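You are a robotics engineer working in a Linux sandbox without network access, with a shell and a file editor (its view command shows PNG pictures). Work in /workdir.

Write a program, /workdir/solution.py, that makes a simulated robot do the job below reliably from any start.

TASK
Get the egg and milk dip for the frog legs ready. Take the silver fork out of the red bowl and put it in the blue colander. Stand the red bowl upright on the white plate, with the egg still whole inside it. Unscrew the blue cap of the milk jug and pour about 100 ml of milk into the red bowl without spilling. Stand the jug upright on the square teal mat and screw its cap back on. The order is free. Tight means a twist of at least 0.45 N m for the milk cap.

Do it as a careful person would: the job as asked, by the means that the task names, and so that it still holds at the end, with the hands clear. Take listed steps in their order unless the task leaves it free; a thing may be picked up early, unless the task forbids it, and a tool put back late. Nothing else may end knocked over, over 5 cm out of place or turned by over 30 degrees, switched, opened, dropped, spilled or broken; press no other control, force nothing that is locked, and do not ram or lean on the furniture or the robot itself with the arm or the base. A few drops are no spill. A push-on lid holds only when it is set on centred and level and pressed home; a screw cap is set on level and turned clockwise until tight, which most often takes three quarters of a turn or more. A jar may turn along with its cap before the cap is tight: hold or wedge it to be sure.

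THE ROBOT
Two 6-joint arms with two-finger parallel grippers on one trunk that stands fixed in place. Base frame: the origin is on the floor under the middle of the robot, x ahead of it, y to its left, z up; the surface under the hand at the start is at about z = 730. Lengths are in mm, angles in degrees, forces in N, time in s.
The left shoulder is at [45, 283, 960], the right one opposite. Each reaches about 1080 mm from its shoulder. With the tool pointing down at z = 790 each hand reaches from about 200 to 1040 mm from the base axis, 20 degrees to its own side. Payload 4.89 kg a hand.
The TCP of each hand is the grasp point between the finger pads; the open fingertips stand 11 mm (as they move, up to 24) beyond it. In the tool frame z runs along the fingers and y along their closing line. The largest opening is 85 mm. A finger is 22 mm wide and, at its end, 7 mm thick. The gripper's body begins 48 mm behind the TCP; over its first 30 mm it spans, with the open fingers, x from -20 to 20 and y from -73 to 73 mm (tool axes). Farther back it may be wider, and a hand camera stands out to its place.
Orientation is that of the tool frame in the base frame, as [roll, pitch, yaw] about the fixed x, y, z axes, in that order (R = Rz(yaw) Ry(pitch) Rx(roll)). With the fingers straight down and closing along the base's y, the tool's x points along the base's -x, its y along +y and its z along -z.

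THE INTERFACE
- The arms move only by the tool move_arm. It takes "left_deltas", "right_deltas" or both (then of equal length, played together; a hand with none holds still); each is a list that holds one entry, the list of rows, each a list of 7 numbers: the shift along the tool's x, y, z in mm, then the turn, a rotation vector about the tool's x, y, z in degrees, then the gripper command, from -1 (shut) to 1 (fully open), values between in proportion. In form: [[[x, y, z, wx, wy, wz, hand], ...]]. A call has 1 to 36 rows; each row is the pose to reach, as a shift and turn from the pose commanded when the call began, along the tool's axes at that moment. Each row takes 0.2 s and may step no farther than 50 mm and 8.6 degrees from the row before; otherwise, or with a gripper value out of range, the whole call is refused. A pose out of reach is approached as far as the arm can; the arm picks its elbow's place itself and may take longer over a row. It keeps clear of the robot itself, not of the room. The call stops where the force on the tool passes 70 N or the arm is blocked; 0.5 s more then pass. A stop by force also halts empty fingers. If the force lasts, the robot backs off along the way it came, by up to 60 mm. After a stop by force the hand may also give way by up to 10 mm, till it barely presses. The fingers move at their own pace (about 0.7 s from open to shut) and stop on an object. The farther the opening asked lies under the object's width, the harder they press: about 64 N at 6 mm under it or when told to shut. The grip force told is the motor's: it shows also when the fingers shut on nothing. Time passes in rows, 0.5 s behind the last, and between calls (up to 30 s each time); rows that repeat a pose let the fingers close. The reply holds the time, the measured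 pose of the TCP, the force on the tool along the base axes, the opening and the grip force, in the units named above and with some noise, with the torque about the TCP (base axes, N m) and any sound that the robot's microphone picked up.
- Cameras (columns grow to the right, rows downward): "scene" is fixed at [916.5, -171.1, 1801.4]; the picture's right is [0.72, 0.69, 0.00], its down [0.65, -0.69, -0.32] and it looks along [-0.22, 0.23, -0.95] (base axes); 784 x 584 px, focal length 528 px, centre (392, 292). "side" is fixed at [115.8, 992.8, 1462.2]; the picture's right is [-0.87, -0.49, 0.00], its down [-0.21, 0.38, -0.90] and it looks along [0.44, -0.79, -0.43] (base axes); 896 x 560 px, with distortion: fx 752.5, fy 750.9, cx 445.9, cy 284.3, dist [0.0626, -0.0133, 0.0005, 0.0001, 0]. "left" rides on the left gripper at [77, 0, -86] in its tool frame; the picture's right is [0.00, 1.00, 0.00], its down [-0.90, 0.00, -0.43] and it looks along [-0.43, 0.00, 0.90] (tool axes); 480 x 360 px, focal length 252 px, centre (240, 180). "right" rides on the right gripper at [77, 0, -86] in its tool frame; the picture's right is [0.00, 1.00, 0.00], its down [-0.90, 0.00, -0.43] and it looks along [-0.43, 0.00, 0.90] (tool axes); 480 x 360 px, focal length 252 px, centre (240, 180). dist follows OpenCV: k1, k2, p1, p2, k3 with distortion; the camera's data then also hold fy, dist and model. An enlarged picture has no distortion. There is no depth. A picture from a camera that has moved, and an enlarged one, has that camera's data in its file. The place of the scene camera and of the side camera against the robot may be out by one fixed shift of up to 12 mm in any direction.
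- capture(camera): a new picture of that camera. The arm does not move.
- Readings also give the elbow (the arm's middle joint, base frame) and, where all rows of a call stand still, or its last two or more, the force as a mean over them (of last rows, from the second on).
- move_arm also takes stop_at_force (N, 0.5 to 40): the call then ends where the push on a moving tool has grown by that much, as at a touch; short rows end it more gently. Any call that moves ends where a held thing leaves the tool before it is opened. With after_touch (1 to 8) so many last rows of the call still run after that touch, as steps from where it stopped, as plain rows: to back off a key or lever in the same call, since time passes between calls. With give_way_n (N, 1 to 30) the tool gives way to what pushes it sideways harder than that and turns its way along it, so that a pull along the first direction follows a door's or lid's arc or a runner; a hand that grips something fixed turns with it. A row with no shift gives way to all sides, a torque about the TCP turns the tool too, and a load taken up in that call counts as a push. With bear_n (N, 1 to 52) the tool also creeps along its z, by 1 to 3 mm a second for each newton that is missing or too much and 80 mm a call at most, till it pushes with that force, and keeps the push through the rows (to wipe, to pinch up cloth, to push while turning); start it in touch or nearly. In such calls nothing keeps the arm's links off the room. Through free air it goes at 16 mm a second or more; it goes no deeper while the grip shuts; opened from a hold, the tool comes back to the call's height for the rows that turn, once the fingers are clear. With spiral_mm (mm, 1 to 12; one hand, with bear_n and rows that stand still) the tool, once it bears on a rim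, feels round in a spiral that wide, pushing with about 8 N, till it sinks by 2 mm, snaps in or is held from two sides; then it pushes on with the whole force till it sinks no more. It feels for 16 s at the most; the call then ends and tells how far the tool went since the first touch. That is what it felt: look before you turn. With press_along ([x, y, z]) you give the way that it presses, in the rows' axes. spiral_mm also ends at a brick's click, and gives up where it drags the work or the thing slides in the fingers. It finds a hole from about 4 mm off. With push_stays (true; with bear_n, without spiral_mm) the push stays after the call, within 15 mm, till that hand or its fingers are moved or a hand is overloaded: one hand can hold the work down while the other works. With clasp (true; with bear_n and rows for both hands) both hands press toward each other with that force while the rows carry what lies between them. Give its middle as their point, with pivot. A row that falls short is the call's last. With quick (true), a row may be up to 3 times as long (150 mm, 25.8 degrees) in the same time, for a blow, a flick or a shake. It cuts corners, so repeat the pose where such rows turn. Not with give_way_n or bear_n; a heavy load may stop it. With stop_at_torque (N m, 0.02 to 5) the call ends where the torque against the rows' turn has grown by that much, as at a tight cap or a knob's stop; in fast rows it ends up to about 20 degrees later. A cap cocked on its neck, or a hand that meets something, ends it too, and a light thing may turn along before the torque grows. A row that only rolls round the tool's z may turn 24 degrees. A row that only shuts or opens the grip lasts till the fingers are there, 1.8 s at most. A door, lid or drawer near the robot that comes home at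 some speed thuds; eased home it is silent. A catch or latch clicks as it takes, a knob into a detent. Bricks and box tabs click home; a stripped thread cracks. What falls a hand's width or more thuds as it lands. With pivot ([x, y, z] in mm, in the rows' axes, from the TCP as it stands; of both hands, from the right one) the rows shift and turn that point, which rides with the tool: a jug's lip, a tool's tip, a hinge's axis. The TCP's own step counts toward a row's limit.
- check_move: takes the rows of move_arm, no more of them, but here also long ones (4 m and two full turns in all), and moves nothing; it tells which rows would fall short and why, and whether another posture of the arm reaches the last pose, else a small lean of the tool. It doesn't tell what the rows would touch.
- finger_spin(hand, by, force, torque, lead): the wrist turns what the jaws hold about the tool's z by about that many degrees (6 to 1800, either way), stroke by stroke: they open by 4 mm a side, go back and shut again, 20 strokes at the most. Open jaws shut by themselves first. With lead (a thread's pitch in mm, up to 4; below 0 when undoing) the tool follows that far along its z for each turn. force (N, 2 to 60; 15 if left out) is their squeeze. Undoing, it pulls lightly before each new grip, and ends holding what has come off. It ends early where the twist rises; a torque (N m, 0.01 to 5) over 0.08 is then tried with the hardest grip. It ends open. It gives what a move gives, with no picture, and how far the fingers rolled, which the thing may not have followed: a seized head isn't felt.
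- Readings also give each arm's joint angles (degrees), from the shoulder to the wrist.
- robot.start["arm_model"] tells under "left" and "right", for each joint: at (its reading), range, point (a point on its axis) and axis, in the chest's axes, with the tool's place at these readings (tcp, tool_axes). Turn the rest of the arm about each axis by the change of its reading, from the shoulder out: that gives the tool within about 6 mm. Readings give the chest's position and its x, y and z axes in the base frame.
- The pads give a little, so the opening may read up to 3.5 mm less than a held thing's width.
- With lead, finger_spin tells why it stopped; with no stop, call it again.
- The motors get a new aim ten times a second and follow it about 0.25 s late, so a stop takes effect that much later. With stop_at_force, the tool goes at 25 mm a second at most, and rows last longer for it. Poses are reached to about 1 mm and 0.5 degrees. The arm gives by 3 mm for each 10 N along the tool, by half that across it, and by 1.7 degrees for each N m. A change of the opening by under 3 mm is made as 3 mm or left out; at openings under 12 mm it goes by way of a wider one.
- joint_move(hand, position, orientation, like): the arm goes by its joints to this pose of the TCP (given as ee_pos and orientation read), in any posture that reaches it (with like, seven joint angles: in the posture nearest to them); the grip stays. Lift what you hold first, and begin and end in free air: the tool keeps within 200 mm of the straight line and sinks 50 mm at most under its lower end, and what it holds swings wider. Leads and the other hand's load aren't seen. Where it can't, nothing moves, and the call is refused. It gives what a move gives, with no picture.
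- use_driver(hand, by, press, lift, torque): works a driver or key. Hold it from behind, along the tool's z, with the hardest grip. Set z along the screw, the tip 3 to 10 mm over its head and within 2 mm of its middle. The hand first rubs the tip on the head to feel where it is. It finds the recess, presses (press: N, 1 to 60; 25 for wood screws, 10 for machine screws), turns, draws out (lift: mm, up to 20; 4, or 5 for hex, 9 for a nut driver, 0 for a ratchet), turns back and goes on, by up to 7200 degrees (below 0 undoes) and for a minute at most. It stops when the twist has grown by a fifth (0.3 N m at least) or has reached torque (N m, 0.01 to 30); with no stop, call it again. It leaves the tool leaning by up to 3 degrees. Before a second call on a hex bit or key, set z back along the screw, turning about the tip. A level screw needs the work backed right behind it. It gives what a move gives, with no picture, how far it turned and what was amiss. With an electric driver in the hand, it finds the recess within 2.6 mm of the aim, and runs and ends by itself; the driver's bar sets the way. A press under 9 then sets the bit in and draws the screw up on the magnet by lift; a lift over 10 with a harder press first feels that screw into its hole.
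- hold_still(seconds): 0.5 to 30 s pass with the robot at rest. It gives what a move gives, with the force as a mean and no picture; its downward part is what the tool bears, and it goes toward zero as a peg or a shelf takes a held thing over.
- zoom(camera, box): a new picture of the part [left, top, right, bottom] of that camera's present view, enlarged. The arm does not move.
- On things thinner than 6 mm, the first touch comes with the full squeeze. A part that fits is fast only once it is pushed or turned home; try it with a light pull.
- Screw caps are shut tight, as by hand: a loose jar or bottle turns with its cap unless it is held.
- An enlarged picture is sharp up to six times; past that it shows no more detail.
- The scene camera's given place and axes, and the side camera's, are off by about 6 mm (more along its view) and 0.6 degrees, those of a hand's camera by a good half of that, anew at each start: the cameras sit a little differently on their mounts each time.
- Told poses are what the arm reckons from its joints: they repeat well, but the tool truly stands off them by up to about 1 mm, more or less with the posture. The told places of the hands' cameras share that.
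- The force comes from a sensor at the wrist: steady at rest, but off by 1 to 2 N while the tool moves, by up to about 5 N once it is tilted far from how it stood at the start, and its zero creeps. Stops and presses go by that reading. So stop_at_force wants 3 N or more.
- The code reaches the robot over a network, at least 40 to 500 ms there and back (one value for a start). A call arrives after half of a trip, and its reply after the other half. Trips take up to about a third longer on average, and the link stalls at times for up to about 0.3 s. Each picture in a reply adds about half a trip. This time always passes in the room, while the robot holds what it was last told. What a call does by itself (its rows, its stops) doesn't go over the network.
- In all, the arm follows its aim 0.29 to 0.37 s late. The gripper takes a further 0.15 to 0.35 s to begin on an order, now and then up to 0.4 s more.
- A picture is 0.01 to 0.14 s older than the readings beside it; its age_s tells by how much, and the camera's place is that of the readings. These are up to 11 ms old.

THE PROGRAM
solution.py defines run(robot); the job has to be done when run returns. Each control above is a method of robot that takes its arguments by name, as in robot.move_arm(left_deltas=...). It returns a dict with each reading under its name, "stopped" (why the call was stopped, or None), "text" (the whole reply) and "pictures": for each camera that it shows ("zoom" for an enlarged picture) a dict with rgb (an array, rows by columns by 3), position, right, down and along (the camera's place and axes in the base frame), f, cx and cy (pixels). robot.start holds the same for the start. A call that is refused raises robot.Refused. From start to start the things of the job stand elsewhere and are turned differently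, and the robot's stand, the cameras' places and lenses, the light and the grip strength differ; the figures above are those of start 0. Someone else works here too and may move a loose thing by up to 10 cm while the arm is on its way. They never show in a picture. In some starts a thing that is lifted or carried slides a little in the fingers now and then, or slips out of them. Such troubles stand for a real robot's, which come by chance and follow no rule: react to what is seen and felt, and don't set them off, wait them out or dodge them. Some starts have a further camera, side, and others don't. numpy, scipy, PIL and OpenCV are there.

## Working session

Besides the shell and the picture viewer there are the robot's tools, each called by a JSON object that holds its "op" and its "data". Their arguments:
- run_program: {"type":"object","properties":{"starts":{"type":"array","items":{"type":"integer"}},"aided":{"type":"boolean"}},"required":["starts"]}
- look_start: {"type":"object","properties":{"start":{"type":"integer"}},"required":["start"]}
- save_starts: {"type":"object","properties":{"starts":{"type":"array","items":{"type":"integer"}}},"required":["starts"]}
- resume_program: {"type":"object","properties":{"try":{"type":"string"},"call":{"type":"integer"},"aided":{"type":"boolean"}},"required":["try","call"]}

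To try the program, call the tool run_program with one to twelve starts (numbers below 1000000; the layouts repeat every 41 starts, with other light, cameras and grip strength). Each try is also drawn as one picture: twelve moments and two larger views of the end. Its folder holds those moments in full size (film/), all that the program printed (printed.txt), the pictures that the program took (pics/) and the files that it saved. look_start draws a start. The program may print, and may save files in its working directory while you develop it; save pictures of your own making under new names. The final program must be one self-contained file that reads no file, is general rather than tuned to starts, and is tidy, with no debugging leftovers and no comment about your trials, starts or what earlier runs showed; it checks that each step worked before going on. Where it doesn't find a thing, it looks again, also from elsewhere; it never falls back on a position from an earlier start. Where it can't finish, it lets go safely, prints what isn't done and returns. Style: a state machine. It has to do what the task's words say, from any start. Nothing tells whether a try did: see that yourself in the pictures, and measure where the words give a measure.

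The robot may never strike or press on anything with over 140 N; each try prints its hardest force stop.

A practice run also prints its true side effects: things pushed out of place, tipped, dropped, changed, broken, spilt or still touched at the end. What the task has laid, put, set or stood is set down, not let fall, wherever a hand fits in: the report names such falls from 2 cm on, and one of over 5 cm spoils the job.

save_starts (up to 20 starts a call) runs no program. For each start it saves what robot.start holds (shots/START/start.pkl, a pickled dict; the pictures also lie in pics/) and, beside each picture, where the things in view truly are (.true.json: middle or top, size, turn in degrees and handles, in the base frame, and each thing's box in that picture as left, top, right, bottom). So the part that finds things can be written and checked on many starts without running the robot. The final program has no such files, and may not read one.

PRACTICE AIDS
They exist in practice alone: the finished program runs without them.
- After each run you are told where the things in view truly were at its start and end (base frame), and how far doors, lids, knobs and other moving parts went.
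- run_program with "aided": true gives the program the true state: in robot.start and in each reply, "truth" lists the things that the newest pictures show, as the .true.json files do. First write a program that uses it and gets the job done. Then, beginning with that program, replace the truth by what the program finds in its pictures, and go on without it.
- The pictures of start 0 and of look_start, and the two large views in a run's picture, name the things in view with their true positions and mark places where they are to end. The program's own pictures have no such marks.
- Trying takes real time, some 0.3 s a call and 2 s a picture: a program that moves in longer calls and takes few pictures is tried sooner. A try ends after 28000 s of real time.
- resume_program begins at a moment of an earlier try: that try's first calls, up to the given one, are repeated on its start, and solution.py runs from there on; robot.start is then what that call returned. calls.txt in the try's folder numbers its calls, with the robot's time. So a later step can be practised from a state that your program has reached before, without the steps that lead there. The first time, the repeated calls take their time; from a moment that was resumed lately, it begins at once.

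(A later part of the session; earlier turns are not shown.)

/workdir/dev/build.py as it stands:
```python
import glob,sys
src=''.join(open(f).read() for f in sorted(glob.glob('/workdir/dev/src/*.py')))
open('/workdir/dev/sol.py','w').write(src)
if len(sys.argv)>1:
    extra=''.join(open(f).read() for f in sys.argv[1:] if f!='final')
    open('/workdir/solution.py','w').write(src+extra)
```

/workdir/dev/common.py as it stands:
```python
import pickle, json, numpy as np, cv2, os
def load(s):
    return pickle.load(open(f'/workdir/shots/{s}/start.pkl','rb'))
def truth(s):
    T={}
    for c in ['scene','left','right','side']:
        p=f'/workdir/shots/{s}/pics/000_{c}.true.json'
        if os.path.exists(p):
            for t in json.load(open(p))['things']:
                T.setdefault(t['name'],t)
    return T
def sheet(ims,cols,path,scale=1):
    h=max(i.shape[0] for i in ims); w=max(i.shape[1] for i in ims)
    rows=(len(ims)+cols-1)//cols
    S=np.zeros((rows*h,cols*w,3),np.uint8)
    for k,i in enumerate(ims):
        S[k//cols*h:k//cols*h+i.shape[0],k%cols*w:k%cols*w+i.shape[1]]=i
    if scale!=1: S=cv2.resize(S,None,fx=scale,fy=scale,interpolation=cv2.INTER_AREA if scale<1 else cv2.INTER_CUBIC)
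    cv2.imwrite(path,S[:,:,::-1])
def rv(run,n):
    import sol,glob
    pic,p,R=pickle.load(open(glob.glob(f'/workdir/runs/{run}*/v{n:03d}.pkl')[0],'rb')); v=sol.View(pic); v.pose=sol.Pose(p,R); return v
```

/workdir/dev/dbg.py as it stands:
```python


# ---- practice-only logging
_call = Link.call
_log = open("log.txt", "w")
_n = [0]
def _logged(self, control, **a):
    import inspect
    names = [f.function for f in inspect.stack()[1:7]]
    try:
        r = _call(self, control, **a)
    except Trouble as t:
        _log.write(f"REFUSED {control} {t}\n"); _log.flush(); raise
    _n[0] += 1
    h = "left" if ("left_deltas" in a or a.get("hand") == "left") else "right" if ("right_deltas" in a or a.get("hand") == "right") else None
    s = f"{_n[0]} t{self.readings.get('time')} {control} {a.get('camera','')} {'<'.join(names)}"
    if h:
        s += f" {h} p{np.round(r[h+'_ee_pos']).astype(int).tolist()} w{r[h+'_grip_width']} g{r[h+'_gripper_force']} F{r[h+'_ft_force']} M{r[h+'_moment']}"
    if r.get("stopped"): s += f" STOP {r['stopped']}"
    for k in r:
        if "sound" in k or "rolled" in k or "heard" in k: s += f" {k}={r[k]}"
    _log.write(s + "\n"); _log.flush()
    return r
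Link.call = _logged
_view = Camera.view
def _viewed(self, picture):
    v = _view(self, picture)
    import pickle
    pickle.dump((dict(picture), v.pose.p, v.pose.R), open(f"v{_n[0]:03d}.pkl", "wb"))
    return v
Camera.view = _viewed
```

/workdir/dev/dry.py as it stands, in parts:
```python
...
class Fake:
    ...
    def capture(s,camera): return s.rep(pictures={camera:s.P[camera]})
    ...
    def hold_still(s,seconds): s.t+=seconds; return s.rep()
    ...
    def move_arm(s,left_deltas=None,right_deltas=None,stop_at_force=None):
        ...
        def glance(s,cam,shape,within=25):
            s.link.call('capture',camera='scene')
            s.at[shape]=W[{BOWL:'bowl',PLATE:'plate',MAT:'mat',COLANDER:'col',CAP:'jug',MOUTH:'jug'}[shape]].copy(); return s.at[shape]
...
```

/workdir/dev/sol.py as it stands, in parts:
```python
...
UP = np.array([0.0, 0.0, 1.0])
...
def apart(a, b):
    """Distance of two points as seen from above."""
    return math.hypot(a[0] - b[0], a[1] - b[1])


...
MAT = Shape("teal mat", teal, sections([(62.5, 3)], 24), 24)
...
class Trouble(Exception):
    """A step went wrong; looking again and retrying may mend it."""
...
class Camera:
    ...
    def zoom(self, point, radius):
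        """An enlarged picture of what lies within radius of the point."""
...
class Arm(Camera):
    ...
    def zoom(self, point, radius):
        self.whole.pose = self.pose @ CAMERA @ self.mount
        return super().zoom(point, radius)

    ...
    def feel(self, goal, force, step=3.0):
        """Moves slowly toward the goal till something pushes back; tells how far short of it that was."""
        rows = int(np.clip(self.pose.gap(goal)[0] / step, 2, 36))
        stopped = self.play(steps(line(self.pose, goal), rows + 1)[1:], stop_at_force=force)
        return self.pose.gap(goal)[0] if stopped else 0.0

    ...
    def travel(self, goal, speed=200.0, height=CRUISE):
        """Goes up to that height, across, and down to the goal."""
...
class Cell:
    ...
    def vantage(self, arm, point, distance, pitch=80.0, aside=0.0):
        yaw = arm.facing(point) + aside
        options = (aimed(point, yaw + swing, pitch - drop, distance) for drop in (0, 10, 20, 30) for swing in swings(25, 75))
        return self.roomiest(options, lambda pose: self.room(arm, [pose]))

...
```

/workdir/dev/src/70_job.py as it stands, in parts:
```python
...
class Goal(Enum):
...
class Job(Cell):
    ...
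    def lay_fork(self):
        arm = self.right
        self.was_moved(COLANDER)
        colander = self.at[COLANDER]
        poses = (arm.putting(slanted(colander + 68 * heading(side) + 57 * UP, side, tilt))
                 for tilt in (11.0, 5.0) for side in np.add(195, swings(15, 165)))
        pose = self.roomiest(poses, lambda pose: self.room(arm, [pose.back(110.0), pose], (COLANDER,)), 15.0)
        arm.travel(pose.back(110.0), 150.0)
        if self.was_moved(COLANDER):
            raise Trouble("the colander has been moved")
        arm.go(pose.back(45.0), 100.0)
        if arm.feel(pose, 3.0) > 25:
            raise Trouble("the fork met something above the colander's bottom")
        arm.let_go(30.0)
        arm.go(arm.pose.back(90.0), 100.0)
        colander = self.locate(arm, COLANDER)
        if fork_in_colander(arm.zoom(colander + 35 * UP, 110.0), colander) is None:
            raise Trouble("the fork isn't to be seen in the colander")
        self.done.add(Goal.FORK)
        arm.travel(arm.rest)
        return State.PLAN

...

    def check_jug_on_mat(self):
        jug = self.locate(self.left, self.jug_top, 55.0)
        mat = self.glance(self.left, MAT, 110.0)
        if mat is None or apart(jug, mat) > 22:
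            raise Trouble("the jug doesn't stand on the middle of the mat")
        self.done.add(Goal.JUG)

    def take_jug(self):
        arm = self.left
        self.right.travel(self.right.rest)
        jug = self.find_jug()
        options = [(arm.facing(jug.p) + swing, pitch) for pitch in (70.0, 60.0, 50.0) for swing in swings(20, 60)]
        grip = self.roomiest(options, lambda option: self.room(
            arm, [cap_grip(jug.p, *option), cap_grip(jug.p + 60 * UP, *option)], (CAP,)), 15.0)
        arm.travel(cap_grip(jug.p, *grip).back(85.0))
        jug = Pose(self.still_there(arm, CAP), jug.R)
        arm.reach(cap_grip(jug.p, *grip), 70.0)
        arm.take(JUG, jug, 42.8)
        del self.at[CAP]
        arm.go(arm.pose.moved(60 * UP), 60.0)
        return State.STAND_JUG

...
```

```bash
cd /workdir/runs; ls 015_start0 | head -8; L=$(find 015_start0 -name log.txt); sed -n '60,66p;71,76p;90,140p' $L | cut -c1-230 | sed 's/<follow<go//; s/<run<run.*right p/ R p/; s/<run<run.*left p/ L p/; s/move_arm  play//'; echo; sed -n '60,66p;90,110p' $(find 015_start9 -name log.txt) | cut -c1-230 | sed 's/<follow<go//; s/<run<run.*right p/ R p/; s/<run<run.*left p/ L p/; s/move_arm  play//'
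```

```text
calls.txt
film
film.png
log.txt
pics
printed.txt
solution.py
v001.pkl
60 t138.6 <grip<take<take_bowl R p[792, -226, 894] w5.9 g63.1 F[0.0, -1.5, 0.9] M[0.18, -0.61, -0.04]
61 t141.9 <take_bowl R p[793, -226, 969] w5.9 g62.9 F[-0.9, -0.6, -5.2] M[0.04, 0.13, 0.0]
62 t141.9 zoom scene zoom<glance<was_moved<stand_bowl<run<run
63 t149.5 <travel<stand_bowl<run right p[397, -268, 968] w5.9 g62.8 F[-0.6, -1.0, -4.8] M[0.1, 0.2, 0.01]
64 t152.4 <travel<stand_bowl<run right p[396, -268, 853] w5.9 g62.5 F[-1.1, 0.0, -4.3] M[-0.03, 0.13, 0.01]
65 t159.7 <travel<locate<stand_bowl left p[478, -170, 1093] w85.1 g0.1 F[-0.4, 0.6, -0.3] M[-0.11, -0.02, 0.07]
66 t162.0 <travel<locate<stand_bowl left p[478, -169, 967] w85.1 g0.0 F[-0.1, 0.0, -0.3] M[-0.03, 0.01, 0.04]
71 t170.5 <grip<let_go<stand_bowl R p[399, -270, 808] w31.9 g0.1 F[-0.3, -1.0, -0.8] M[0.14, -0.06, 0.03]
72 t173.0 <stand_bowl R p[389, -270, 876] w31.9 g0.0 F[-0.2, -1.5, -1.3] M[0.21, -0.06, 0.04]
73 t173.0 zoom left zoom<zoom<glance<stand_bowl<run<run
74 t175.8 <travel<stand_bowl<run left p[478, -169, 1090] w85.1 g0.0 F[-0.5, 0.1, -0.7] M[-0.08, -0.03, 0.06]
75 t183.1 <travel<stand_bowl<run left p[360, 520, 1170] w85.1 g0.1 F[0.0, -0.5, 0.0] M[0.06, 0.01, 0.0]
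76 t186.2 <travel<locate<take_fork right p[389, -272, 1090] w85.1 g0.0 F[-0.5, -0.9, -1.3] M[0.13, -0.11, 0.02]
90 t220.3 <feel<reach<take_fork R p[452, -181, 834] w38.4 g0.1 F[-0.3, -0.6, 0.3] M[0.08, -0.04, 0.01]
91 t222.6 <grip<take<take_fork R p[452, -181, 834] w13.2 g63.3 F[-0.2, -0.7, 0.3] M[0.15, -0.07, 0.04]
92 t226.3 <take_fork R p[451, -181, 955] w13.2 g64.0 F[-0.4, -1.2, -1.1] M[0.21, -0.07, 0.0]
93 t226.3 zoom scene zoom<glance<was_moved<lay_fork<run<run
94 t229.4 <travel<lay_fork<run right p[451, -180, 1089] w13.2 g63.5 F[-1.0, -0.9, -1.6] M[0.18, -0.16, -0.02]
95 t237.4 <travel<lay_fork<run right p[726, 67, 1091] w13.2 g64.3 F[-1.3, -1.5, -1.2] M[0.22, -0.19, 0.05]
96 t240.7 <travel<lay_fork<run right p[726, 67, 902] w13.2 g63.1 F[-1.4, -0.9, -0.8] M[0.14, -0.18, 0.03]
97 t240.7 zoom scene zoom<glance<was_moved<lay_fork<run<run
98 t243.4 <lay_fork R p[742, 71, 840] w13.2 g63.3 F[-1.4, -1.6, -1.0] M[0.25, -0.21, 0.06]
99 t247.3 <feel<lay_fork R p[753, 72, 796] w13.2 g64.0 F[-1.6, -0.7, -1.4] M[0.12, -0.26, 0.03]
100 t249.2 <grip<let_go<lay_fork R p[753, 73, 796] w30.5 g0.0 F[-1.8, -0.9, -0.6] M[0.15, -0.28, 0.04]
101 t251.9 <lay_fork R p[731, 68, 883] w30.5 g0.1 F[-1.6, -1.4, -1.1] M[0.22, -0.27, 0.04]
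102 t254.8 <travel<locate<lay_fork right p[731, 68, 1090] w84.8 g0.1 F[-1.2, -1.2, -1.0] M[0.19, -0.21, 0.04]
103 t256.9 <travel<locate<lay_fork right p[758, 62, 1090] w84.8 g0.0 F[-2.2, -1.9, -0.6] M[0.28, -0.34, 0.06]
104 t258.5 <travel<locate<lay_fork right p[759, 61, 1077] w84.8 g0.1 F[-1.2, -1.7, -0.6] M[0.25, -0.2, 0.09]
105 t258.5 zoom right zoom<zoom<glance<locate<lay_fork<run
106 t258.5 zoom right zoom<zoom<lay_fork<run<run<<module>
107 t260.8 <travel<lay_fork<run right p[759, 61, 1090] w84.8 g0.0 F[-1.5, -1.4, -0.8] M[0.24, -0.26, 0.05]
108 t267.5 <travel<lay_fork<run right p[361, -521, 1172] w84.8 g0.0 F[0.3, -0.9, -1.0] M[0.15, 0.05, 0.01]
109 t269.1 <travel<take_jug<run right p[360, -520, 1171] w84.8 g0.1 F[-0.6, -0.9, -1.1] M[0.13, -0.11, 0.01]
110 t274.6 <travel<locate<find_jug left p[867, 330, 1103] w85.1 g0.1 F[-1.0, -0.2, 0.2] M[0.05, -0.14, -0.01]
111 t274.6 zoom left zoom<zoom<glance<locate<find_jug<take_jug
112 t274.6 zoom left zoom<zoom<find_jug<take_jug<run<run
113 t280.5 <travel<take_jug<run left p[821, 282, 1091] w85.1 g0.1 F[0.3, 0.4, 0.5] M[-0.08, 0.08, -0.03]
114 t282.0 <travel<take_jug<run left p[819, 280, 1067] w85.1 g0.0 F[0.5, -0.4, 1.3] M[0.03, 0.13, 0.02]
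115 t282.0 zoom left zoom<zoom<glance<still_there<take_jug<run
116 t284.3 <reach<take_jug<run left p[831, 282, 1040] w70.3 g0.1 F[0.1, -0.2, 0.7] M[0.0, 0.05, 0.01]
117 t287.8 <feel<reach<take_jug L p[849, 281, 989] w70.3 g0.0 F[-0.6, -0.5, 1.5] M[0.05, 0.01, 0.02]
118 t290.1 <grip<take<take_jug L p[848, 281, 989] w42.8 g61.8 F[-0.7, 0.5, 4.0] M[0.0, 0.0, 0.02]
119 t293.0 <take_jug L p[849, 281, 1048] w42.8 g62.4 F[0.2, -0.3, -2.7] M[0.0, 0.07, -0.01]
120 t293.0 zoom scene zoom<glance<was_moved<stand_jug<run<run
121 t294.9 <stand_jug L p[849, 281, 1049] w42.8 g61.7 F[0.3, -0.1, -2.8] M[-0.01, 0.08, -0.02]
122 t301.6 <follow<stand_jug L p[571, 102, 1050] w42.8 g62.7 F[0.1, 0.3, -2.7] M[-0.05, 0.07, -0.03]
123 t301.6 zoom scene zoom<glance<was_moved<stand_jug<run<run
124 t304.0 <lower<set_jug_down<stand_jug left p[571, 101, 1021] w42.8 g62.4 F[0.3, -0.6, -2.5] M[0.09, 0.1, 0.02]
125 t307.8 <feel<lower<set_jug_down<stand_jug<run left p[571, 102, 993] w42.8 g62.2 F[-0.3, -0.2, -1.7] M[0.06, 0.07, 0.02] STOP stopped in row 15 (left hand): the force on the tool changed by as much as was asked; t
126 t309.9 <grip<let_go<set_jug_down<stand_jug<run left p[571, 102, 993] w70.8 g0.0 F[-0.1, -0.3, 0.9] M[0.04, 0.03, 0.02]
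127 t312.4 <set_jug_down<stand_jug<run left p[551, 116, 1059] w70.8 g0.1 F[0.1, -0.4, -0.1] M[0.02, 0.02, 0.0]
128 t314.1 <travel<locate<check_jug_on_mat left p[551, 116, 1090] w85.1 g0.0 F[-0.2, -0.1, -0.1] M[-0.01, -0.02, 0.0]
129 t316.1 <travel<locate<check_jug_on_mat left p[566, 102, 1115] w85.1 g0.0 F[0.1, -0.5, 0.6] M[0.04, 0.06, 0.01]
130 t316.1 zoom left zoom<zoom<glance<locate<check_jug_on_mat<stand_jug
131 t316.1 zoom left zoom<zoom<glance<check_jug_on_mat<stand_jug<run
132 t318.4 <grip<let_go<recover L p[566, 102, 1115] w85.1 g0.1 F[0.1, -0.3, 0.5] M[0.01, 0.06, 0.0]
133 t323.3 <travel<recover<run left p[360, 520, 1169] w85.1 g0.1 F[0.1, -0.7, 0.5] M[0.1, 0.03, -0.01]
134 t324.8 <grip<let_go<recover R p[360, -520, 1171] w84.8 g0.0 F[-0.8, -0.6, -1.3] M[0.09, -0.12, 0.01]
135 t330.1 <travel<locate<find_jug left p[620, 85, 1106] w85.1 g0.1 F[-0.3, 0.1, 0.1] M[-0.01, -0.02, -0.01]
136 t330.1 zoom left zoom<zoom<glance<locate<find_jug<take_jug
137 t330.1 zoom left zoom<zoom<find_jug<take_jug<run<run
138 t333.4 <travel<take_jug<run left p[543, 110, 1090] w85.1 g0.0 F[0.2, -0.4, 0.4] M[0.03, 0.05, 0.0]
139 t334.9 <travel<take_jug<run left p[543, 110, 1072] w85.1 g0.0 F[-0.2, -0.2, 1.1] M[0.01, 0.02, 0.02]
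140 t334.9 zoom left zoom<zoom<glance<still_there<take_jug<run

60 t137.3 <feel<reach<take_bowl R p[841, -271, 894] w38.1 g0.1 F[-0.6, 0.2, -0.4] M[-0.04, -0.1, -0.01]
61 t139.4 <grip<take<take_bowl R p[842, -272, 895] w5.3 g48.7 F[0.6, -0.6, 0.2] M[-0.03, -0.42, -0.12]
62 t142.7 <take_bowl R p[842, -272, 968] w4.8 g49.4 F[-0.3, 0.0, -5.6] M[-0.01, 0.21, -0.03]
63 t142.7 zoom scene zoom<glance<was_moved<stand_bowl<run<run
64 t148.0 <travel<stand_bowl<run right p[605, -174, 969] w4.8 g48.7 F[0.0, -0.2, -5.4] M[0.02, 0.28, -0.01]
65 t152.9 <travel<stand_bowl<run right p[367, -75, 967] w4.8 g48.7 F[0.1, 0.1, -5.0] M[-0.02, 0.27, -0.01]
66 t155.8 <travel<stand_bowl<run right p[369, -75, 853] w4.8 g49.0 F[0.2, 0.2, -5.0] M[-0.06, 0.3, -0.01]
90 t219.0 <travel<take_fork<run right p[426, -2, 1089] w85.1 g0.1 F[0.1, 0.0, 0.0] M[0.0, 0.01, -0.01]
91 t221.7 <travel<take_fork<run right p[425, -2, 904] w85.1 g0.1 F[-0.1, 0.1, 0.1] M[-0.01, -0.02, 0.0]
92 t221.7 zoom right zoom<zoom<glance<still_there<take_fork<run
93 t223.8 <reach<take_fork<run right p[425, 1, 889] w37.6 g0.1 F[-0.1, 0.0, 0.1] M[0.0, -0.02, -0.01]
94 t227.3 <feel<reach<take_fork R p[426, 10, 835] w37.6 g0.1 F[0.1, 0.1, 0.1] M[-0.01, 0.02, 0.0]
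95 t229.6 <grip<take<take_fork R p[426, 10, 835] w13.2 g50.3 F[0.3, 0.5, 0.6] M[-0.02, -0.01, 0.03]
96 t233.2 <take_fork R p[425, 10, 955] w13.2 g50.7 F[-0.6, 0.2, -0.8] M[0.01, -0.09, -0.02]
97 t233.2 zoom scene zoom<glance<was_moved<lay_fork<run<run
98 t236.3 <travel<lay_fork<run right p[425, 10, 1090] w13.2 g51.4 F[0.0, 0.3, -0.3] M[-0.01, -0.01, -0.02]
99 t241.0 <travel<lay_fork<run right p[602, 12, 1090] w13.2 g50.6 F[-0.3, 0.2, -0.9] M[-0.03, -0.04, -0.02]
100 t245.7 <travel<lay_fork<run right p[776, 16, 1090] w13.2 g50.4 F[-0.8, 0.5, -1.8] M[-0.07, -0.14, -0.03]
101 t249.0 <travel<lay_fork<run right p[776, 16, 903] w13.2 g50.8 F[-0.3, 0.2, -1.5] M[-0.03, -0.07, -0.02]
102 t249.0 zoom scene zoom<glance<was_moved<lay_fork<run<run
103 t251.7 <lay_fork R p[791, 19, 839] w13.2 g50.9 F[-0.6, 0.2, -1.5] M[-0.02, -0.1, -0.01]
104 t254.1 <feel<lay_fork R p[796, 21, 823] w13.2 g50.5 F[-0.1, 0.7, -1.7] M[-0.08, -0.12, -0.03] STOP stopped in row 8 (right hand): the force on the tool changed by as much as was asked; the co
105 t255.5 <grip<let_go<recover L p[359, 520, 1170] w85.1 g0.1 F[-0.2, 0.1, -1.2] M[-0.03, -0.03, -0.02]
106 t255.5 zoom scene zoom<glance<was_moved<lay_fork<run<run
107 t260.1 <travel<lay_fork<run right p[797, 21, 1090] w13.2 g50.2 F[0.1, 0.3, -2.3] M[-0.04, -0.02, -0.03]
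108 t261.9 <travel<lay_fork<run right p[777, 16, 1090] w13.2 g50.3 F[-0.1, 0.5, -1.9] M[-0.07, -0.05, -0.03]
109 t265.1 <travel<lay_fork<run right p[775, 16, 903] w13.2 g50.6 F[0.0, 0.8, -1.2] M[-0.12, -0.01, -0.03]
110 t265.1 zoom scene zoom<glance<was_moved<lay_fork<run<run
```

```bash
cd /workdir/dev; cat > rs.py <<'E'
import sys
from common import *
# usage: rs.py run cols scale n...
ims=[]
for n in sys.argv[4:]:
    run=sys.argv[1]
    if ':' in n: run,n=n.split(':')
    i=np.ascontiguousarray(rv(run,int(n)).rgb.astype(np.uint8))
    if i.shape[1]!=480: i=cv2.resize(i,(480,360),interpolation=cv2.INTER_AREA)
    cv2.putText(i,n,(4,22),0,0.7,(255,255,0),2); ims.append(i)
sheet(ims,int(sys.argv[2]),'/workdir/v/out.png',float(sys.argv[3]))
E
python3 rs.py 015_start0 3 0.75 97 106 120 123 130 131 015_start9:102 015_start9:106 015_start9:110; grep -n STOP ../runs/015_start9/log.txt | cut -c1-400 | head -3; cp ../solution.py /tmp/keep.py; cat > ../solution.py <<'E'
def run(robot):
    print({k:v for k,v in robot.start.items() if k.startswith('right') or k in('stopped','text')})
    robot.capture(camera='right')
E
```

```text
73:73 t174.1 move_arm  play<feel<lower<stand_bowl<run<run right p[370, -74, 807] w4.8 g48.5 F[-0.2, 0.3, -2.9] M[-0.04, 0.04, -0.02] STOP stopped in row 17 (right hand): the force on the tool changed by as much as was asked; the commanded pose now lies on the row's line, as far along as the tool got
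104:104 t254.1 move_arm  play<feel<lay_fork<run<run<<module> right p[796, 21, 823] w13.2 g50.5 F[-0.1, 0.7, -1.7] M[-0.08, -0.12, -0.03] STOP stopped in row 8 (right hand): the force on the tool changed by as much as was asked; the commanded pose now lies on the row's line, as far along as the tool got
112:112 t270.2 move_arm  play<feel<lay_fork<run<run<<module> right p[796, 21, 822] w13.2 g51.0 F[0.1, 0.7, -1.8] M[-0.1, -0.02, -0.04] STOP stopped in row 8 (right hand): the force on the tool changed by as much as was asked; the commanded pose now lies on the row's line, as far along as the tool got
```

View /workdir/v/out.png

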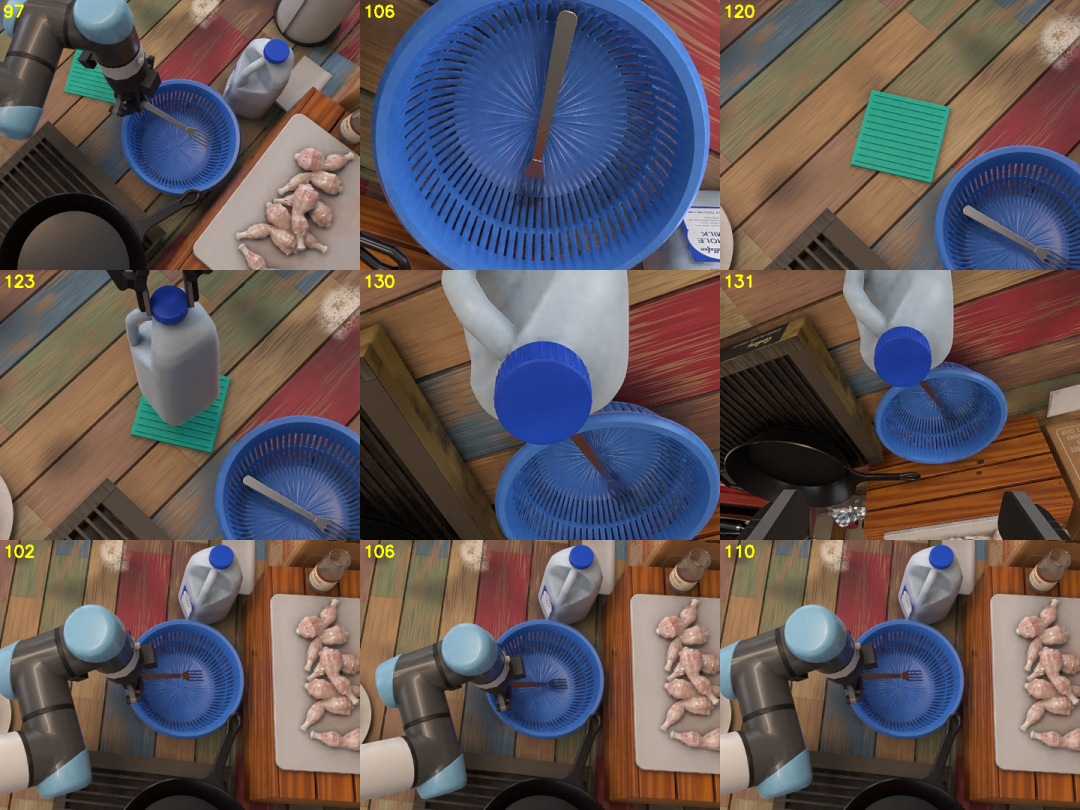

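{"op": "resume_program", "data": {"try": "014_start9", "call": 63}}

```text
start 9: the program ran to its end; ended at 145 s after 1 calls; force stops 0; side effects: none; picture: runs/016_start9/film.png
truly, at the start (base frame, mm): fork middle [894.0, -245.0, 877.0], turned 85.0 degrees; colander middle [870.0, 41.0, 780.0], turned -90.0 degrees; red bowl middle [907.0, -270.0, 861.0], turned -90.0 degrees; dinner plate middle [433.0, -73.0, 742.0], turned 87.0 degrees; milk jug middle [906.0, 232.0, 854.0], turned -66.0 degrees; silicone trivet middle [366.0, 206.0, 732.0], turned -168.0 degrees; dial middle [560.0, 400.0, 778.0], turned to 0.0 degrees (shut 0.0, open 355.0); kitchen timer middle [560.0, 400.0, 747.0], turned -90.0 degrees; milk cap middle [906.0, 232.0, 973.0], turned -66.0 degrees
truly, at the end (base frame, mm): fork middle [915.0, -248.0, 874.0], turned 54.0 degrees; colander middle [870.0, 41.0, 780.0], turned -90.0 degrees; red bowl middle [906.0, -267.0, 861.0], turned -85.0 degrees; dinner plate middle [433.0, -73.0, 742.0], turned 87.0 degrees; milk jug middle [906.0, 232.0, 854.0], turned -66.0 degrees; silicone trivet middle [366.0, 206.0, 732.0], turned -168.0 degrees; cast iron skillet middle [907.0, -229.0, 844.0], turned 73.0 degrees; egg middle [924.0, -261.0, 849.0], turned 4.0 degrees; hot plate middle [820.0, -325.0, 774.0], turned -90.0 degrees; heat knob middle [635.0, -440.0, 772.0], turned to 0.0 degrees (shut 0.0, open 240.0); frog leg middle [1129.0, -71.0, 974.0]; frog leg middle [1101.0, -21.0, 973.0]; frog leg middle [1104.0, 7.0, 974.0]; frog leg middle [1103.0, 39.0, 991.0]; lid hook middle [1089.0, -557.0, 871.0], turned -120.0 degrees; cutting board middle [1139.0, 30.0, 959.0], turned -87.0 degrees
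truly, parts that move: dial turns from 0 (shut) to 355 (open) degrees: 0 at the start, 0 to 0 on the way, 0 at the end; kitchen scale tare button slides from 0 (shut) to 2 (open) mm: -0 at the start, -0 to -0 on the way, -0 at the end; heat knob turns from 0 (shut) to 240 (open) degrees: 0 at the start, 0 to 0 on the way, 0 at the end
{'stopped': 'stopped in row 12 (right hand): the held thing left the tool; the commanded pose is now the measured one', 'text': "time: 144.0\nleft_ee_pos: [359.1, 520.4, 1169.8]\nleft_orientation: [-179.8, 0.1, -150.0]\nleft_ft_force: [-0.6, -0.1, -0.7]\nleft_moment: [0.01, -0.11, -0.01]\nleft_grip_width: 85.1\nleft_gripper_force: 0.0\nleft_joint angles: [-43.9, -28.0, 0.0, 106.7, 78.8, 89.8, -13.9]\nleft_elbow: [-79.1, 277.1, 1335.0]\nright_ee_pos: [842.4, -271.9, 970.5]\nright_orientation: [172.7, 0.1, 91.5]\nright_ft_force: [-0.4, 0.7, -1.3]\nright_moment: [-0.1, -0.1, -0.02]\nright_grip_width: 0.0\nright_gripper_force: 40.5\nright_joint angles: [1.0, 39.9, 0.0, 63.0, 110.3, 90.0, 89.5]\nright_elbow: [333.0, -408.0, 1286.0]\nright joints allow a turn about the tool's z of: [80.0, -260.0]\nchest position: [-0.1, -0.0, 959.9]\nchest axes: [[1.0, 0.0, 0.0], [0.0, 1.0, 0.0], [0.0, 0.0, 1.0]]\nstopped in row 12 (right hand): the held thing left the tool; the commanded pose is now the measured one", 'right_ee_pos': [842.4, -271.9, 970.5], 'right_orientation': [172.7, 0.1, 91.5], 'right_ft_force': [-0.4, 0.7, -1.3], 'right_moment': [-0.1, -0.1, -0.02], 'right_grip_width': 0.0, 'right_gripper_force': 40.5, 'right_joint angles': [1.0, 39.9, 0.0, 63.0, 110.3, 90.0, 89.5], 'right_elbow': [333.0, -408.0, 1286.0], "right joints allow a turn about the tool's z of": [80.0, -260.0]}
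```

```bash
cd /workdir/dev; cat > ../solution.py <<'E'
def run(robot):
    r=robot.start; print(r['right_grip_width'],r['right_gripper_force'],r['right_ft_force'],r['right_moment'])
    robot.capture(camera='right')
    for k in range(9):
        r=robot.move_arm(right_deltas=[[[0,0.122*d,-d,0,0,0,-1] for d in (2,5,8,8)]])
        print(r['right_ee_pos'],r['right_grip_width'],r['right_gripper_force'],r['right_ft_force'],r['right_moment'],r['stopped'])
        robot.capture(camera='right')
        if r['stopped']: break
E
```

```text
(no output)
```

{"op": "resume_program", "data": {"try": "014_start9", "call": 62}}

```text
start 9: the program ran to its end; ended at 156 s after 15 calls; force stops 0; side effects: egg broken; picture: runs/017_start9/film.png
truly, at the start (base frame, mm): fork middle [894.0, -245.0, 877.0], turned 85.0 degrees; colander middle [870.0, 41.0, 780.0], turned -90.0 degrees; red bowl middle [907.0, -270.0, 861.0], turned -90.0 degrees; dinner plate middle [433.0, -73.0, 742.0], turned 87.0 degrees; milk jug middle [906.0, 232.0, 854.0], turned -66.0 degrees; silicone trivet middle [366.0, 206.0, 732.0], turned -168.0 degrees; dial middle [560.0, 400.0, 778.0], turned to 0.0 degrees (shut 0.0, open 355.0); kitchen timer middle [560.0, 400.0, 747.0], turned -90.0 degrees; milk cap middle [906.0, 232.0, 973.0], turned -66.0 degrees
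truly, at the end (base frame, mm): fork middle [890.0, -251.0, 874.0], turned 82.0 degrees; colander middle [870.0, 41.0, 780.0], turned -90.0 degrees; red bowl middle [892.0, -272.0, 861.0], turned -89.0 degrees; dinner plate middle [433.0, -73.0, 742.0], turned 87.0 degrees; milk jug middle [906.0, 232.0, 854.0], turned -66.0 degrees; silicone trivet middle [366.0, 206.0, 732.0], turned -168.0 degrees; cast iron skillet middle [907.0, -229.0, 844.0], turned 73.0 degrees; hot plate middle [820.0, -325.0, 774.0], turned -90.0 degrees; heat knob middle [635.0, -440.0, 772.0], turned to 0.0 degrees (shut 0.0, open 240.0); frog leg middle [1129.0, -71.0, 974.0]; frog leg middle [1101.0, -21.0, 973.0]; frog leg middle [1104.0, 7.0, 974.0]; frog leg middle [1103.0, 39.0, 991.0]; cutting board middle [1139.0, 30.0, 959.0], turned -87.0 degrees; crumpled foil middle [1230.0, -327.0, 784.0], turned -98.0 degrees; frog leg middle [1115.0, 52.0, 974.0]
truly, parts that move: dial turns from 0 (shut) to 355 (open) degrees: 0 at the start, 0 to 0 on the way, 0 at the end; kitchen scale tare button slides from 0 (shut) to 2 (open) mm: -0 at the start, -0 to -0 on the way, -0 at the end; heat knob turns from 0 (shut) to 240 (open) degrees: 0 at the start, 0 to 0 on the way, 0 at the end
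5.3 49.0 [0.3, -0.3, -0.5] [0.01, -0.29, -0.04]
[841.9, -271.8, 901.0] 4.8 49.4 [0.0, 0.4, -5.4] [-0.07, 0.25, -0.04] None
[841.4, -272.3, 910.7] 4.8 49.0 [-0.3, 0.2, -5.9] [-0.05, 0.25, -0.03] None
[841.1, -272.3, 918.6] 4.8 48.9 [0.1, 0.5, -5.9] [-0.1, 0.26, -0.04] None
[841.7, -271.8, 926.6] 4.8 48.6 [-0.1, 0.2, -5.6] [-0.05, 0.24, -0.02] None
[841.5, -272.0, 934.8] 4.8 48.7 [-0.4, -0.1, -5.5] [-0.02, 0.21, -0.02] None
[841.4, -272.2, 942.7] 4.8 49.4 [0.2, -0.3, -5.6] [0.02, 0.28, -0.01] None
[841.4, -271.4, 951.2] 0.0 40.9 [0.1, 0.1, -1.0] [-0.03, -0.02, -0.02] stopped in row 4 (right hand): the held thing left the tool; the commanded pose is now the measured one
```

```bash
cd /workdir/dev; cat > ../solution.py <<'E'
def run(robot):
    r=robot.hold_still(seconds=1); print(r['right_ee_pos'],r['right_ft_force'],r['right_moment'],r['right_joint angles'])
    robot.capture(camera='right')
    try: robot.zoom(camera='side',box=[200,250,500,440])
    except robot.Refused: pass
    for k in range(7):
        r=robot.move_arm(right_deltas=[[[0,0,d,0,0,0,-1] for d in (2,4,4,4,4)]])
        print(r['right_ee_pos'],r['right_ft_force'],r['right_moment'],r['right_joint angles'])
    robot.capture(camera='right')
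E
```

```text
(no output)
```

{"op": "resume_program", "data": {"try": "015_start9", "call": 104}}

```text
start 9: the program ran to its end; ended at 270 s after 11 calls; force stops 0; side effects: fork is still touched; colander is still touched; picture: runs/018_start9/film.png
truly, at the start (base frame, mm): fork middle [894.0, -245.0, 877.0], turned 85.0 degrees; colander middle [870.0, 41.0, 780.0], turned -90.0 degrees; red bowl middle [907.0, -270.0, 861.0], turned -90.0 degrees; dinner plate middle [433.0, -73.0, 742.0], turned 87.0 degrees; milk jug middle [906.0, 232.0, 854.0], turned -66.0 degrees; silicone trivet middle [366.0, 206.0, 732.0], turned -168.0 degrees; dial middle [560.0, 400.0, 778.0], turned to 0.0 degrees (shut 0.0, open 355.0); kitchen timer middle [560.0, 400.0, 747.0], turned -90.0 degrees; milk cap middle [906.0, 232.0, 973.0], turned -66.0 degrees
truly, at the end (base frame, mm): fork middle [867.0, 41.0, 768.0], turned -165.0 degrees; colander middle [878.0, 45.0, 780.0], turned -90.0 degrees; red bowl middle [433.0, -72.0, 775.0], turned -89.0 degrees; dinner plate middle [433.0, -73.0, 742.0], turned 87.0 degrees; milk jug middle [906.0, 232.0, 854.0], turned -66.0 degrees; silicone trivet middle [366.0, 206.0, 732.0], turned -168.0 degrees; milk cap middle [906.0, 232.0, 973.0], turned -66.0 degrees; cast iron skillet middle [907.0, -229.0, 844.0], turned 73.0 degrees; wooden crate middle [1135.0, 38.0, 842.0], turned -87.0 degrees; frog leg middle [1080.0, 125.0, 976.0]; frog leg middle [1104.0, 7.0, 974.0]; frog leg middle [1101.0, -21.0, 973.0]; frog leg middle [1096.0, 93.0, 974.0]; hot plate middle [820.0, -325.0, 774.0], turned -90.0 degrees; egg middle [470.0, -76.0, 762.0], turned 164.0 degrees; frog leg middle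 [1103.0, 39.0, 991.0]
truly, parts that move: dial turns from 0 (shut) to 355 (open) degrees: 0 at the start, 0 to 0 on the way, 0 at the end; kitchen scale tare button slides from 0 (shut) to 2 (open) mm: -0 at the start, -0 to -0 on the way, -0 at the end; heat knob turns from 0 (shut) to 240 (open) degrees: 0 at the start, 0 to 0 on the way, 0 at the end
[795.9, 20.5, 823.1] [-0.3, 0.5, -1.9] [-0.08, -0.08, -0.03] [22.5, 53.8, 0.0, 63.2, 131.1, 92.0, 7.2]
[797.2, 20.9, 820.4] [-0.4, 0.4, 1.2] [-0.01, -0.45, -0.04] [22.5, 53.9, 0.0, 63.7, 132.5, 92.1, 7.2]
[797.8, 21.1, 817.2] [-1.6, 0.0, 1.8] [-0.04, -0.45, -0.05] [22.5, 54.3, 0.0, 63.3, 132.3, 92.1, 7.2]
[798.6, 21.5, 813.6] [-0.8, 0.0, 1.4] [0.01, -0.43, -0.04] [22.5, 54.7, 0.0, 63.2, 132.5, 92.1, 7.2]
[799.8, 21.9, 810.2] [-1.0, 0.4, 2.8] [-0.03, -0.37, -0.06] [22.5, 55.2, 0.0, 62.8, 132.6, 92.0, 7.2]
[800.7, 22.1, 809.2] [-1.6, 0.7, 9.0] [0.14, -0.14, -0.02] [22.4, 55.4, 0.0, 62.5, 132.3, 91.7, 7.1]
[801.4, 22.5, 808.3] [-4.2, -1.7, 14.0] [0.1, -0.11, -0.02] [22.4, 55.6, 0.0, 62.1, 132.1, 91.8, 7.1]
[802.1, 22.9, 807.5] [-5.8, -2.3, 19.1] [0.04, -0.01, 0.0] [22.4, 55.8, 0.0, 61.8, 131.9, 91.8, 7.1]
```

```bash
cd /workdir/runs; ls 018_start9/pics; ../dev/sh out 3 0.9 018_start9/pics/*.png
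```

```text
134_right.json
134_right.png
135_zoom.json
135_zoom.png
144_right.json
144_right.png
```

View /workdir/v/out.png

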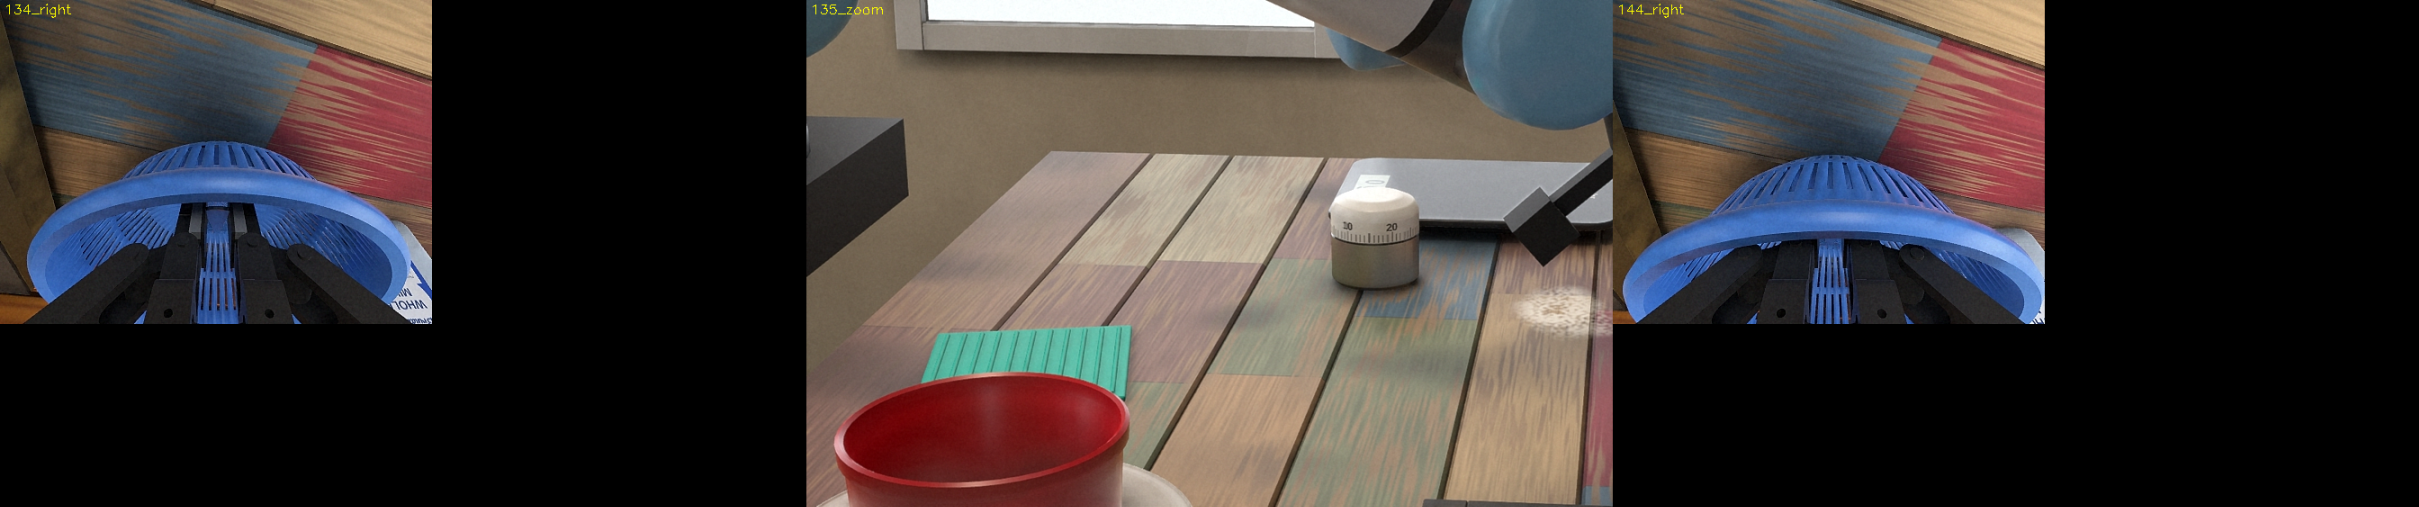

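```bash
cd /workdir/dev; python3 - <<'E'
p='src/70_job.py'; s=open(p).read()
s=s.replace('''        if arm.feel(pose, 3.0) > 25:''','''        if arm.feel(pose, 5.5) > 30:''')
old=s[s.index("    def check_jug_on_mat(self):"):s.index("    def take_jug")]
new='''    def check_jug_on_mat(self):
        arm, jug = self.left, self.at[self.jug_top]
        arm.travel(self.vantage(arm, jug + 110 * UP, 400.0, 50.0))
        jug, mat = self.glance(arm, self.jug_top), self.glance(arm, MAT, 110.0)
        if jug is None or mat is None or apart(jug, mat) > 22:
            raise Trouble("the jug doesn't stand on the middle of the mat")
        self.done.add(Goal.JUG)

'''
s=s.replace(old,new)
open(p,'w').write(s)
E
python3 build.py dbg.py; timeout 100 python3 dry.py 0 9 5 16
cat > lg <<'E'
#!/bin/bash
# lg run from to
sed -n "$2,$3p" /workdir/runs/$1*/log.txt | sed 's/<follow<go//; s/move_arm  play//; s/<run<run[^ ]*//; s/<run / /; s/ right p/ R/; s/ left p/ L/; s/stopped in row/row/; s/: the force on the tool changed.*/ touch/; s/zoom<zoom//' | cut -c1-${4:-170}
E
chmod +x lg
```

```text
0 286 558 {} 3
9 293 575 {} 4
5 288 552 {'slack': (-999, 'RETURN_JUG', 'left')} 3
16 290 560 {'slack': (-999, 'RETURN_JUG', 'left')} 3
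```

{"op": "run_program", "data": {"starts": [0,9]}}

```text
start 0: the program ran to its end; ended at 624 s after 276 calls; force stops 0; side effects: none; picture: runs/019_start0/film.png
truly, at the start (base frame, mm): fork middle [844.0, -195.0, 877.0], turned 85.0 degrees; colander middle [820.0, 91.0, 780.0], turned -90.0 degrees; red bowl middle [857.0, -220.0, 861.0], turned -90.0 degrees; dinner plate middle [461.0, -262.0, 742.0], turned -167.0 degrees; milk jug middle [856.0, 282.0, 854.0], turned -66.0 degrees; silicone trivet middle [578.0, 98.0, 732.0], turned 120.0 degrees; milk cap middle [856.0, 282.0, 973.0], turned -66.0 degrees; heat knob middle [585.0, -390.0, 772.0], turned to 0.0 degrees (shut 0.0, open 240.0); dial middle [510.0, 450.0, 778.0], turned to 0.0 degrees (shut 0.0, open 355.0); cast iron skillet middle [857.0, -179.0, 844.0], turned 73.0 degrees
truly, at the end (base frame, mm): fork middle [813.0, 92.0, 762.0], turned -165.0 degrees; colander middle [820.0, 90.0, 780.0], turned -89.0 degrees; red bowl middle [461.0, -263.0, 775.0], turned -88.0 degrees; dinner plate middle [461.0, -262.0, 742.0], turned -167.0 degrees; milk jug middle [576.0, 95.0, 858.0], turned -103.0 degrees; silicone trivet middle [578.0, 98.0, 732.0], turned 120.0 degrees; hot plate plug middle [500.0, -612.0, 812.0], turned 180.0 degrees; dial middle [510.0, 450.0, 778.0], turned to 0.0 degrees (shut 0.0, open 355.0); kitchen scale tare button middle [484.0, 565.0, 749.0], slid to -0.0 (shut 0.0, open 2.0)
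truly, parts that move: heat knob turns from 0 (shut) to 240 (open) degrees: 0 at the start, 0 to 0 on the way, 0 at the end; dial turns from 0 (shut) to 355 (open) degrees: 0 at the start, 0 to 0 on the way, 0 at the end; kitchen scale tare button slides from 0 (shut) to 2 (open) mm: -0 at the start, -0 to -0 on the way, -0 at the end
   t 422.0 tilt 78.0 level 0.0 ml 0
   t 428.4 tilt 78.8 level 0.0 ml 0
   t 429.8 tilt 79.6 level 0.0 ml 0
   t 431.3 tilt 80.4 level 0.0 ml 0
   t 432.8 tilt 81.2 level 0.0 ml 0
   t 434.2 tilt 82.0 level 0.0 ml 0
   t 435.7 tilt 82.8 level 0.0 ml 0
   t 437.2 tilt 83.6 level 0.0 ml 0
   t 438.6 tilt 84.4 level 0.0 ml 0
   t 440.1 tilt 85.2 level 0.0 ml 0
   t 441.6 tilt 86.0 level 0.0 ml 0
   t 443.1 tilt 86.8 level 0.0 ml 0
   t 444.6 tilt 87.6 level 0.0 ml 0
   t 446.0 tilt 88.4 level 0.0 ml 0
   t 447.5 tilt 89.2 level 0.0 ml 0
   t 448.9 tilt 90.0 level 0.0 ml 0
   t 450.5 tilt 90.8 level 0.0 ml 0
   t 451.9 tilt 91.6 level 0.0 ml 0
   t 453.4 tilt 92.4 level 0.0 ml 0
   t 454.8 tilt 93.2 level 0.0 ml 0
   t 456.3 tilt 94.0 level 0.0 ml 0
   t 457.8 tilt 94.8 level 6.7 ml 0
   t 459.2 tilt 95.6 level 13.6 ml 52
   t 466.6 tilt 95.6 level 14.4 ml 58
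   t 471.0 tilt 95.6 level 15.6 ml 68
   t 472.5 tilt 96.0 level 16.9 ml 78
   t 474.1 tilt 96.0 level 18.4 ml 90
   t 481.3 tilt 96.0 level 19.0 ml 95
Poured about 95 ml.
SCREW_ON: the cap came to rest 5 mm off its seat
The dip is ready.

start 9: the program ran to its end; ended at 624 s after 276 calls; force stops 0; side effects: none; picture: runs/019_start9/film.png
truly, at the start (base frame, mm): fork middle [894.0, -245.0, 877.0], turned 85.0 degrees; colander middle [870.0, 41.0, 780.0], turned -90.0 degrees; red bowl middle [907.0, -270.0, 861.0], turned -90.0 degrees; dinner plate middle [433.0, -73.0, 742.0], turned 87.0 degrees; milk jug middle [906.0, 232.0, 854.0], turned -66.0 degrees; silicone trivet middle [366.0, 206.0, 732.0], turned -168.0 degrees; dial middle [560.0, 400.0, 778.0], turned to 0.0 degrees (shut 0.0, open 355.0); kitchen timer middle [560.0, 400.0, 747.0], turned -90.0 degrees; milk cap middle [906.0, 232.0, 973.0], turned -66.0 degrees
truly, at the end (base frame, mm): fork middle [863.0, 40.0, 762.0], turned -166.0 degrees; colander middle [870.0, 40.0, 780.0], turned -89.0 degrees; red bowl middle [433.0, -72.0, 775.0], turned -89.0 degrees; dinner plate middle [433.0, -73.0, 742.0], turned 87.0 degrees; milk jug middle [364.0, 204.0, 858.0], turned -68.0 degrees; silicone trivet middle [365.0, 206.0, 732.0], turned -168.0 degrees; milk cap middle [364.0, 204.0, 977.0], turned -158.0 degrees; hot plate plug middle [550.0, -662.0, 812.0], turned 180.0 degrees; tongs middle [335.0, -415.0, 745.0], turned -90.0 degrees
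truly, parts that move: dial turns from 0 (shut) to 355 (open) degrees: 0 at the start, 0 to 0 on the way, 0 at the end; kitchen scale tare button slides from 0 (shut) to 2 (open) mm: -0 at the start, -0 to -0 on the way, -0 at the end; heat knob turns from 0 (shut) to 240 (open) degrees: 0 at the start, 0 to 0 on the way, 0 at the end
   t 431.7 tilt 78.0 level 0.0 ml 0
   t 438.1 tilt 78.8 level 0.0 ml 0
   t 439.6 tilt 79.6 level 0.0 ml 0
   t 441.1 tilt 80.4 level 0.0 ml 0
   t 442.5 tilt 81.2 level 0.0 ml 0
   t 443.9 tilt 82.0 level 0.0 ml 0
   t 445.4 tilt 82.8 level 0.0 ml 0
   t 446.9 tilt 83.6 level 0.0 ml 0
   t 448.3 tilt 84.4 level 0.0 ml 0
   t 449.8 tilt 85.2 level 0.0 ml 0
   t 451.2 tilt 86.0 level 0.0 ml 0
   t 452.7 tilt 86.8 level 0.0 ml 0
   t 454.2 tilt 87.6 level 0.0 ml 0
   t 455.7 tilt 88.4 level 0.0 ml 0
   t 457.1 tilt 89.2 level 0.0 ml 0
   t 458.6 tilt 90.0 level 0.0 ml 0
   t 460.0 tilt 90.8 level 0.0 ml 0
   t 461.4 tilt 91.6 level 0.0 ml 0
   t 462.9 tilt 92.4 level 12.5 ml 43
   t 464.6 tilt 92.4 level 15.2 ml 64
   t 466.2 tilt 92.4 level 14.6 ml 60
   t 467.7 tilt 92.8 level 16.0 ml 71
   t 469.3 tilt 92.8 level 16.8 ml 77
   t 470.8 tilt 93.2 level 17.9 ml 86
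   t 472.4 tilt 93.2 level 18.7 ml 92
   t 479.7 tilt 93.2 level 18.4 ml 90
   t 484.0 tilt 93.2 level 18.5 ml 91
   t 485.5 tilt 93.6 level 18.8 ml 93
   t 487.0 tilt 94.0 level 19.2 ml 96
   t 494.2 tilt 94.0 level 20.4 ml 106
Poured about 106 ml.
The dip is ready.
```

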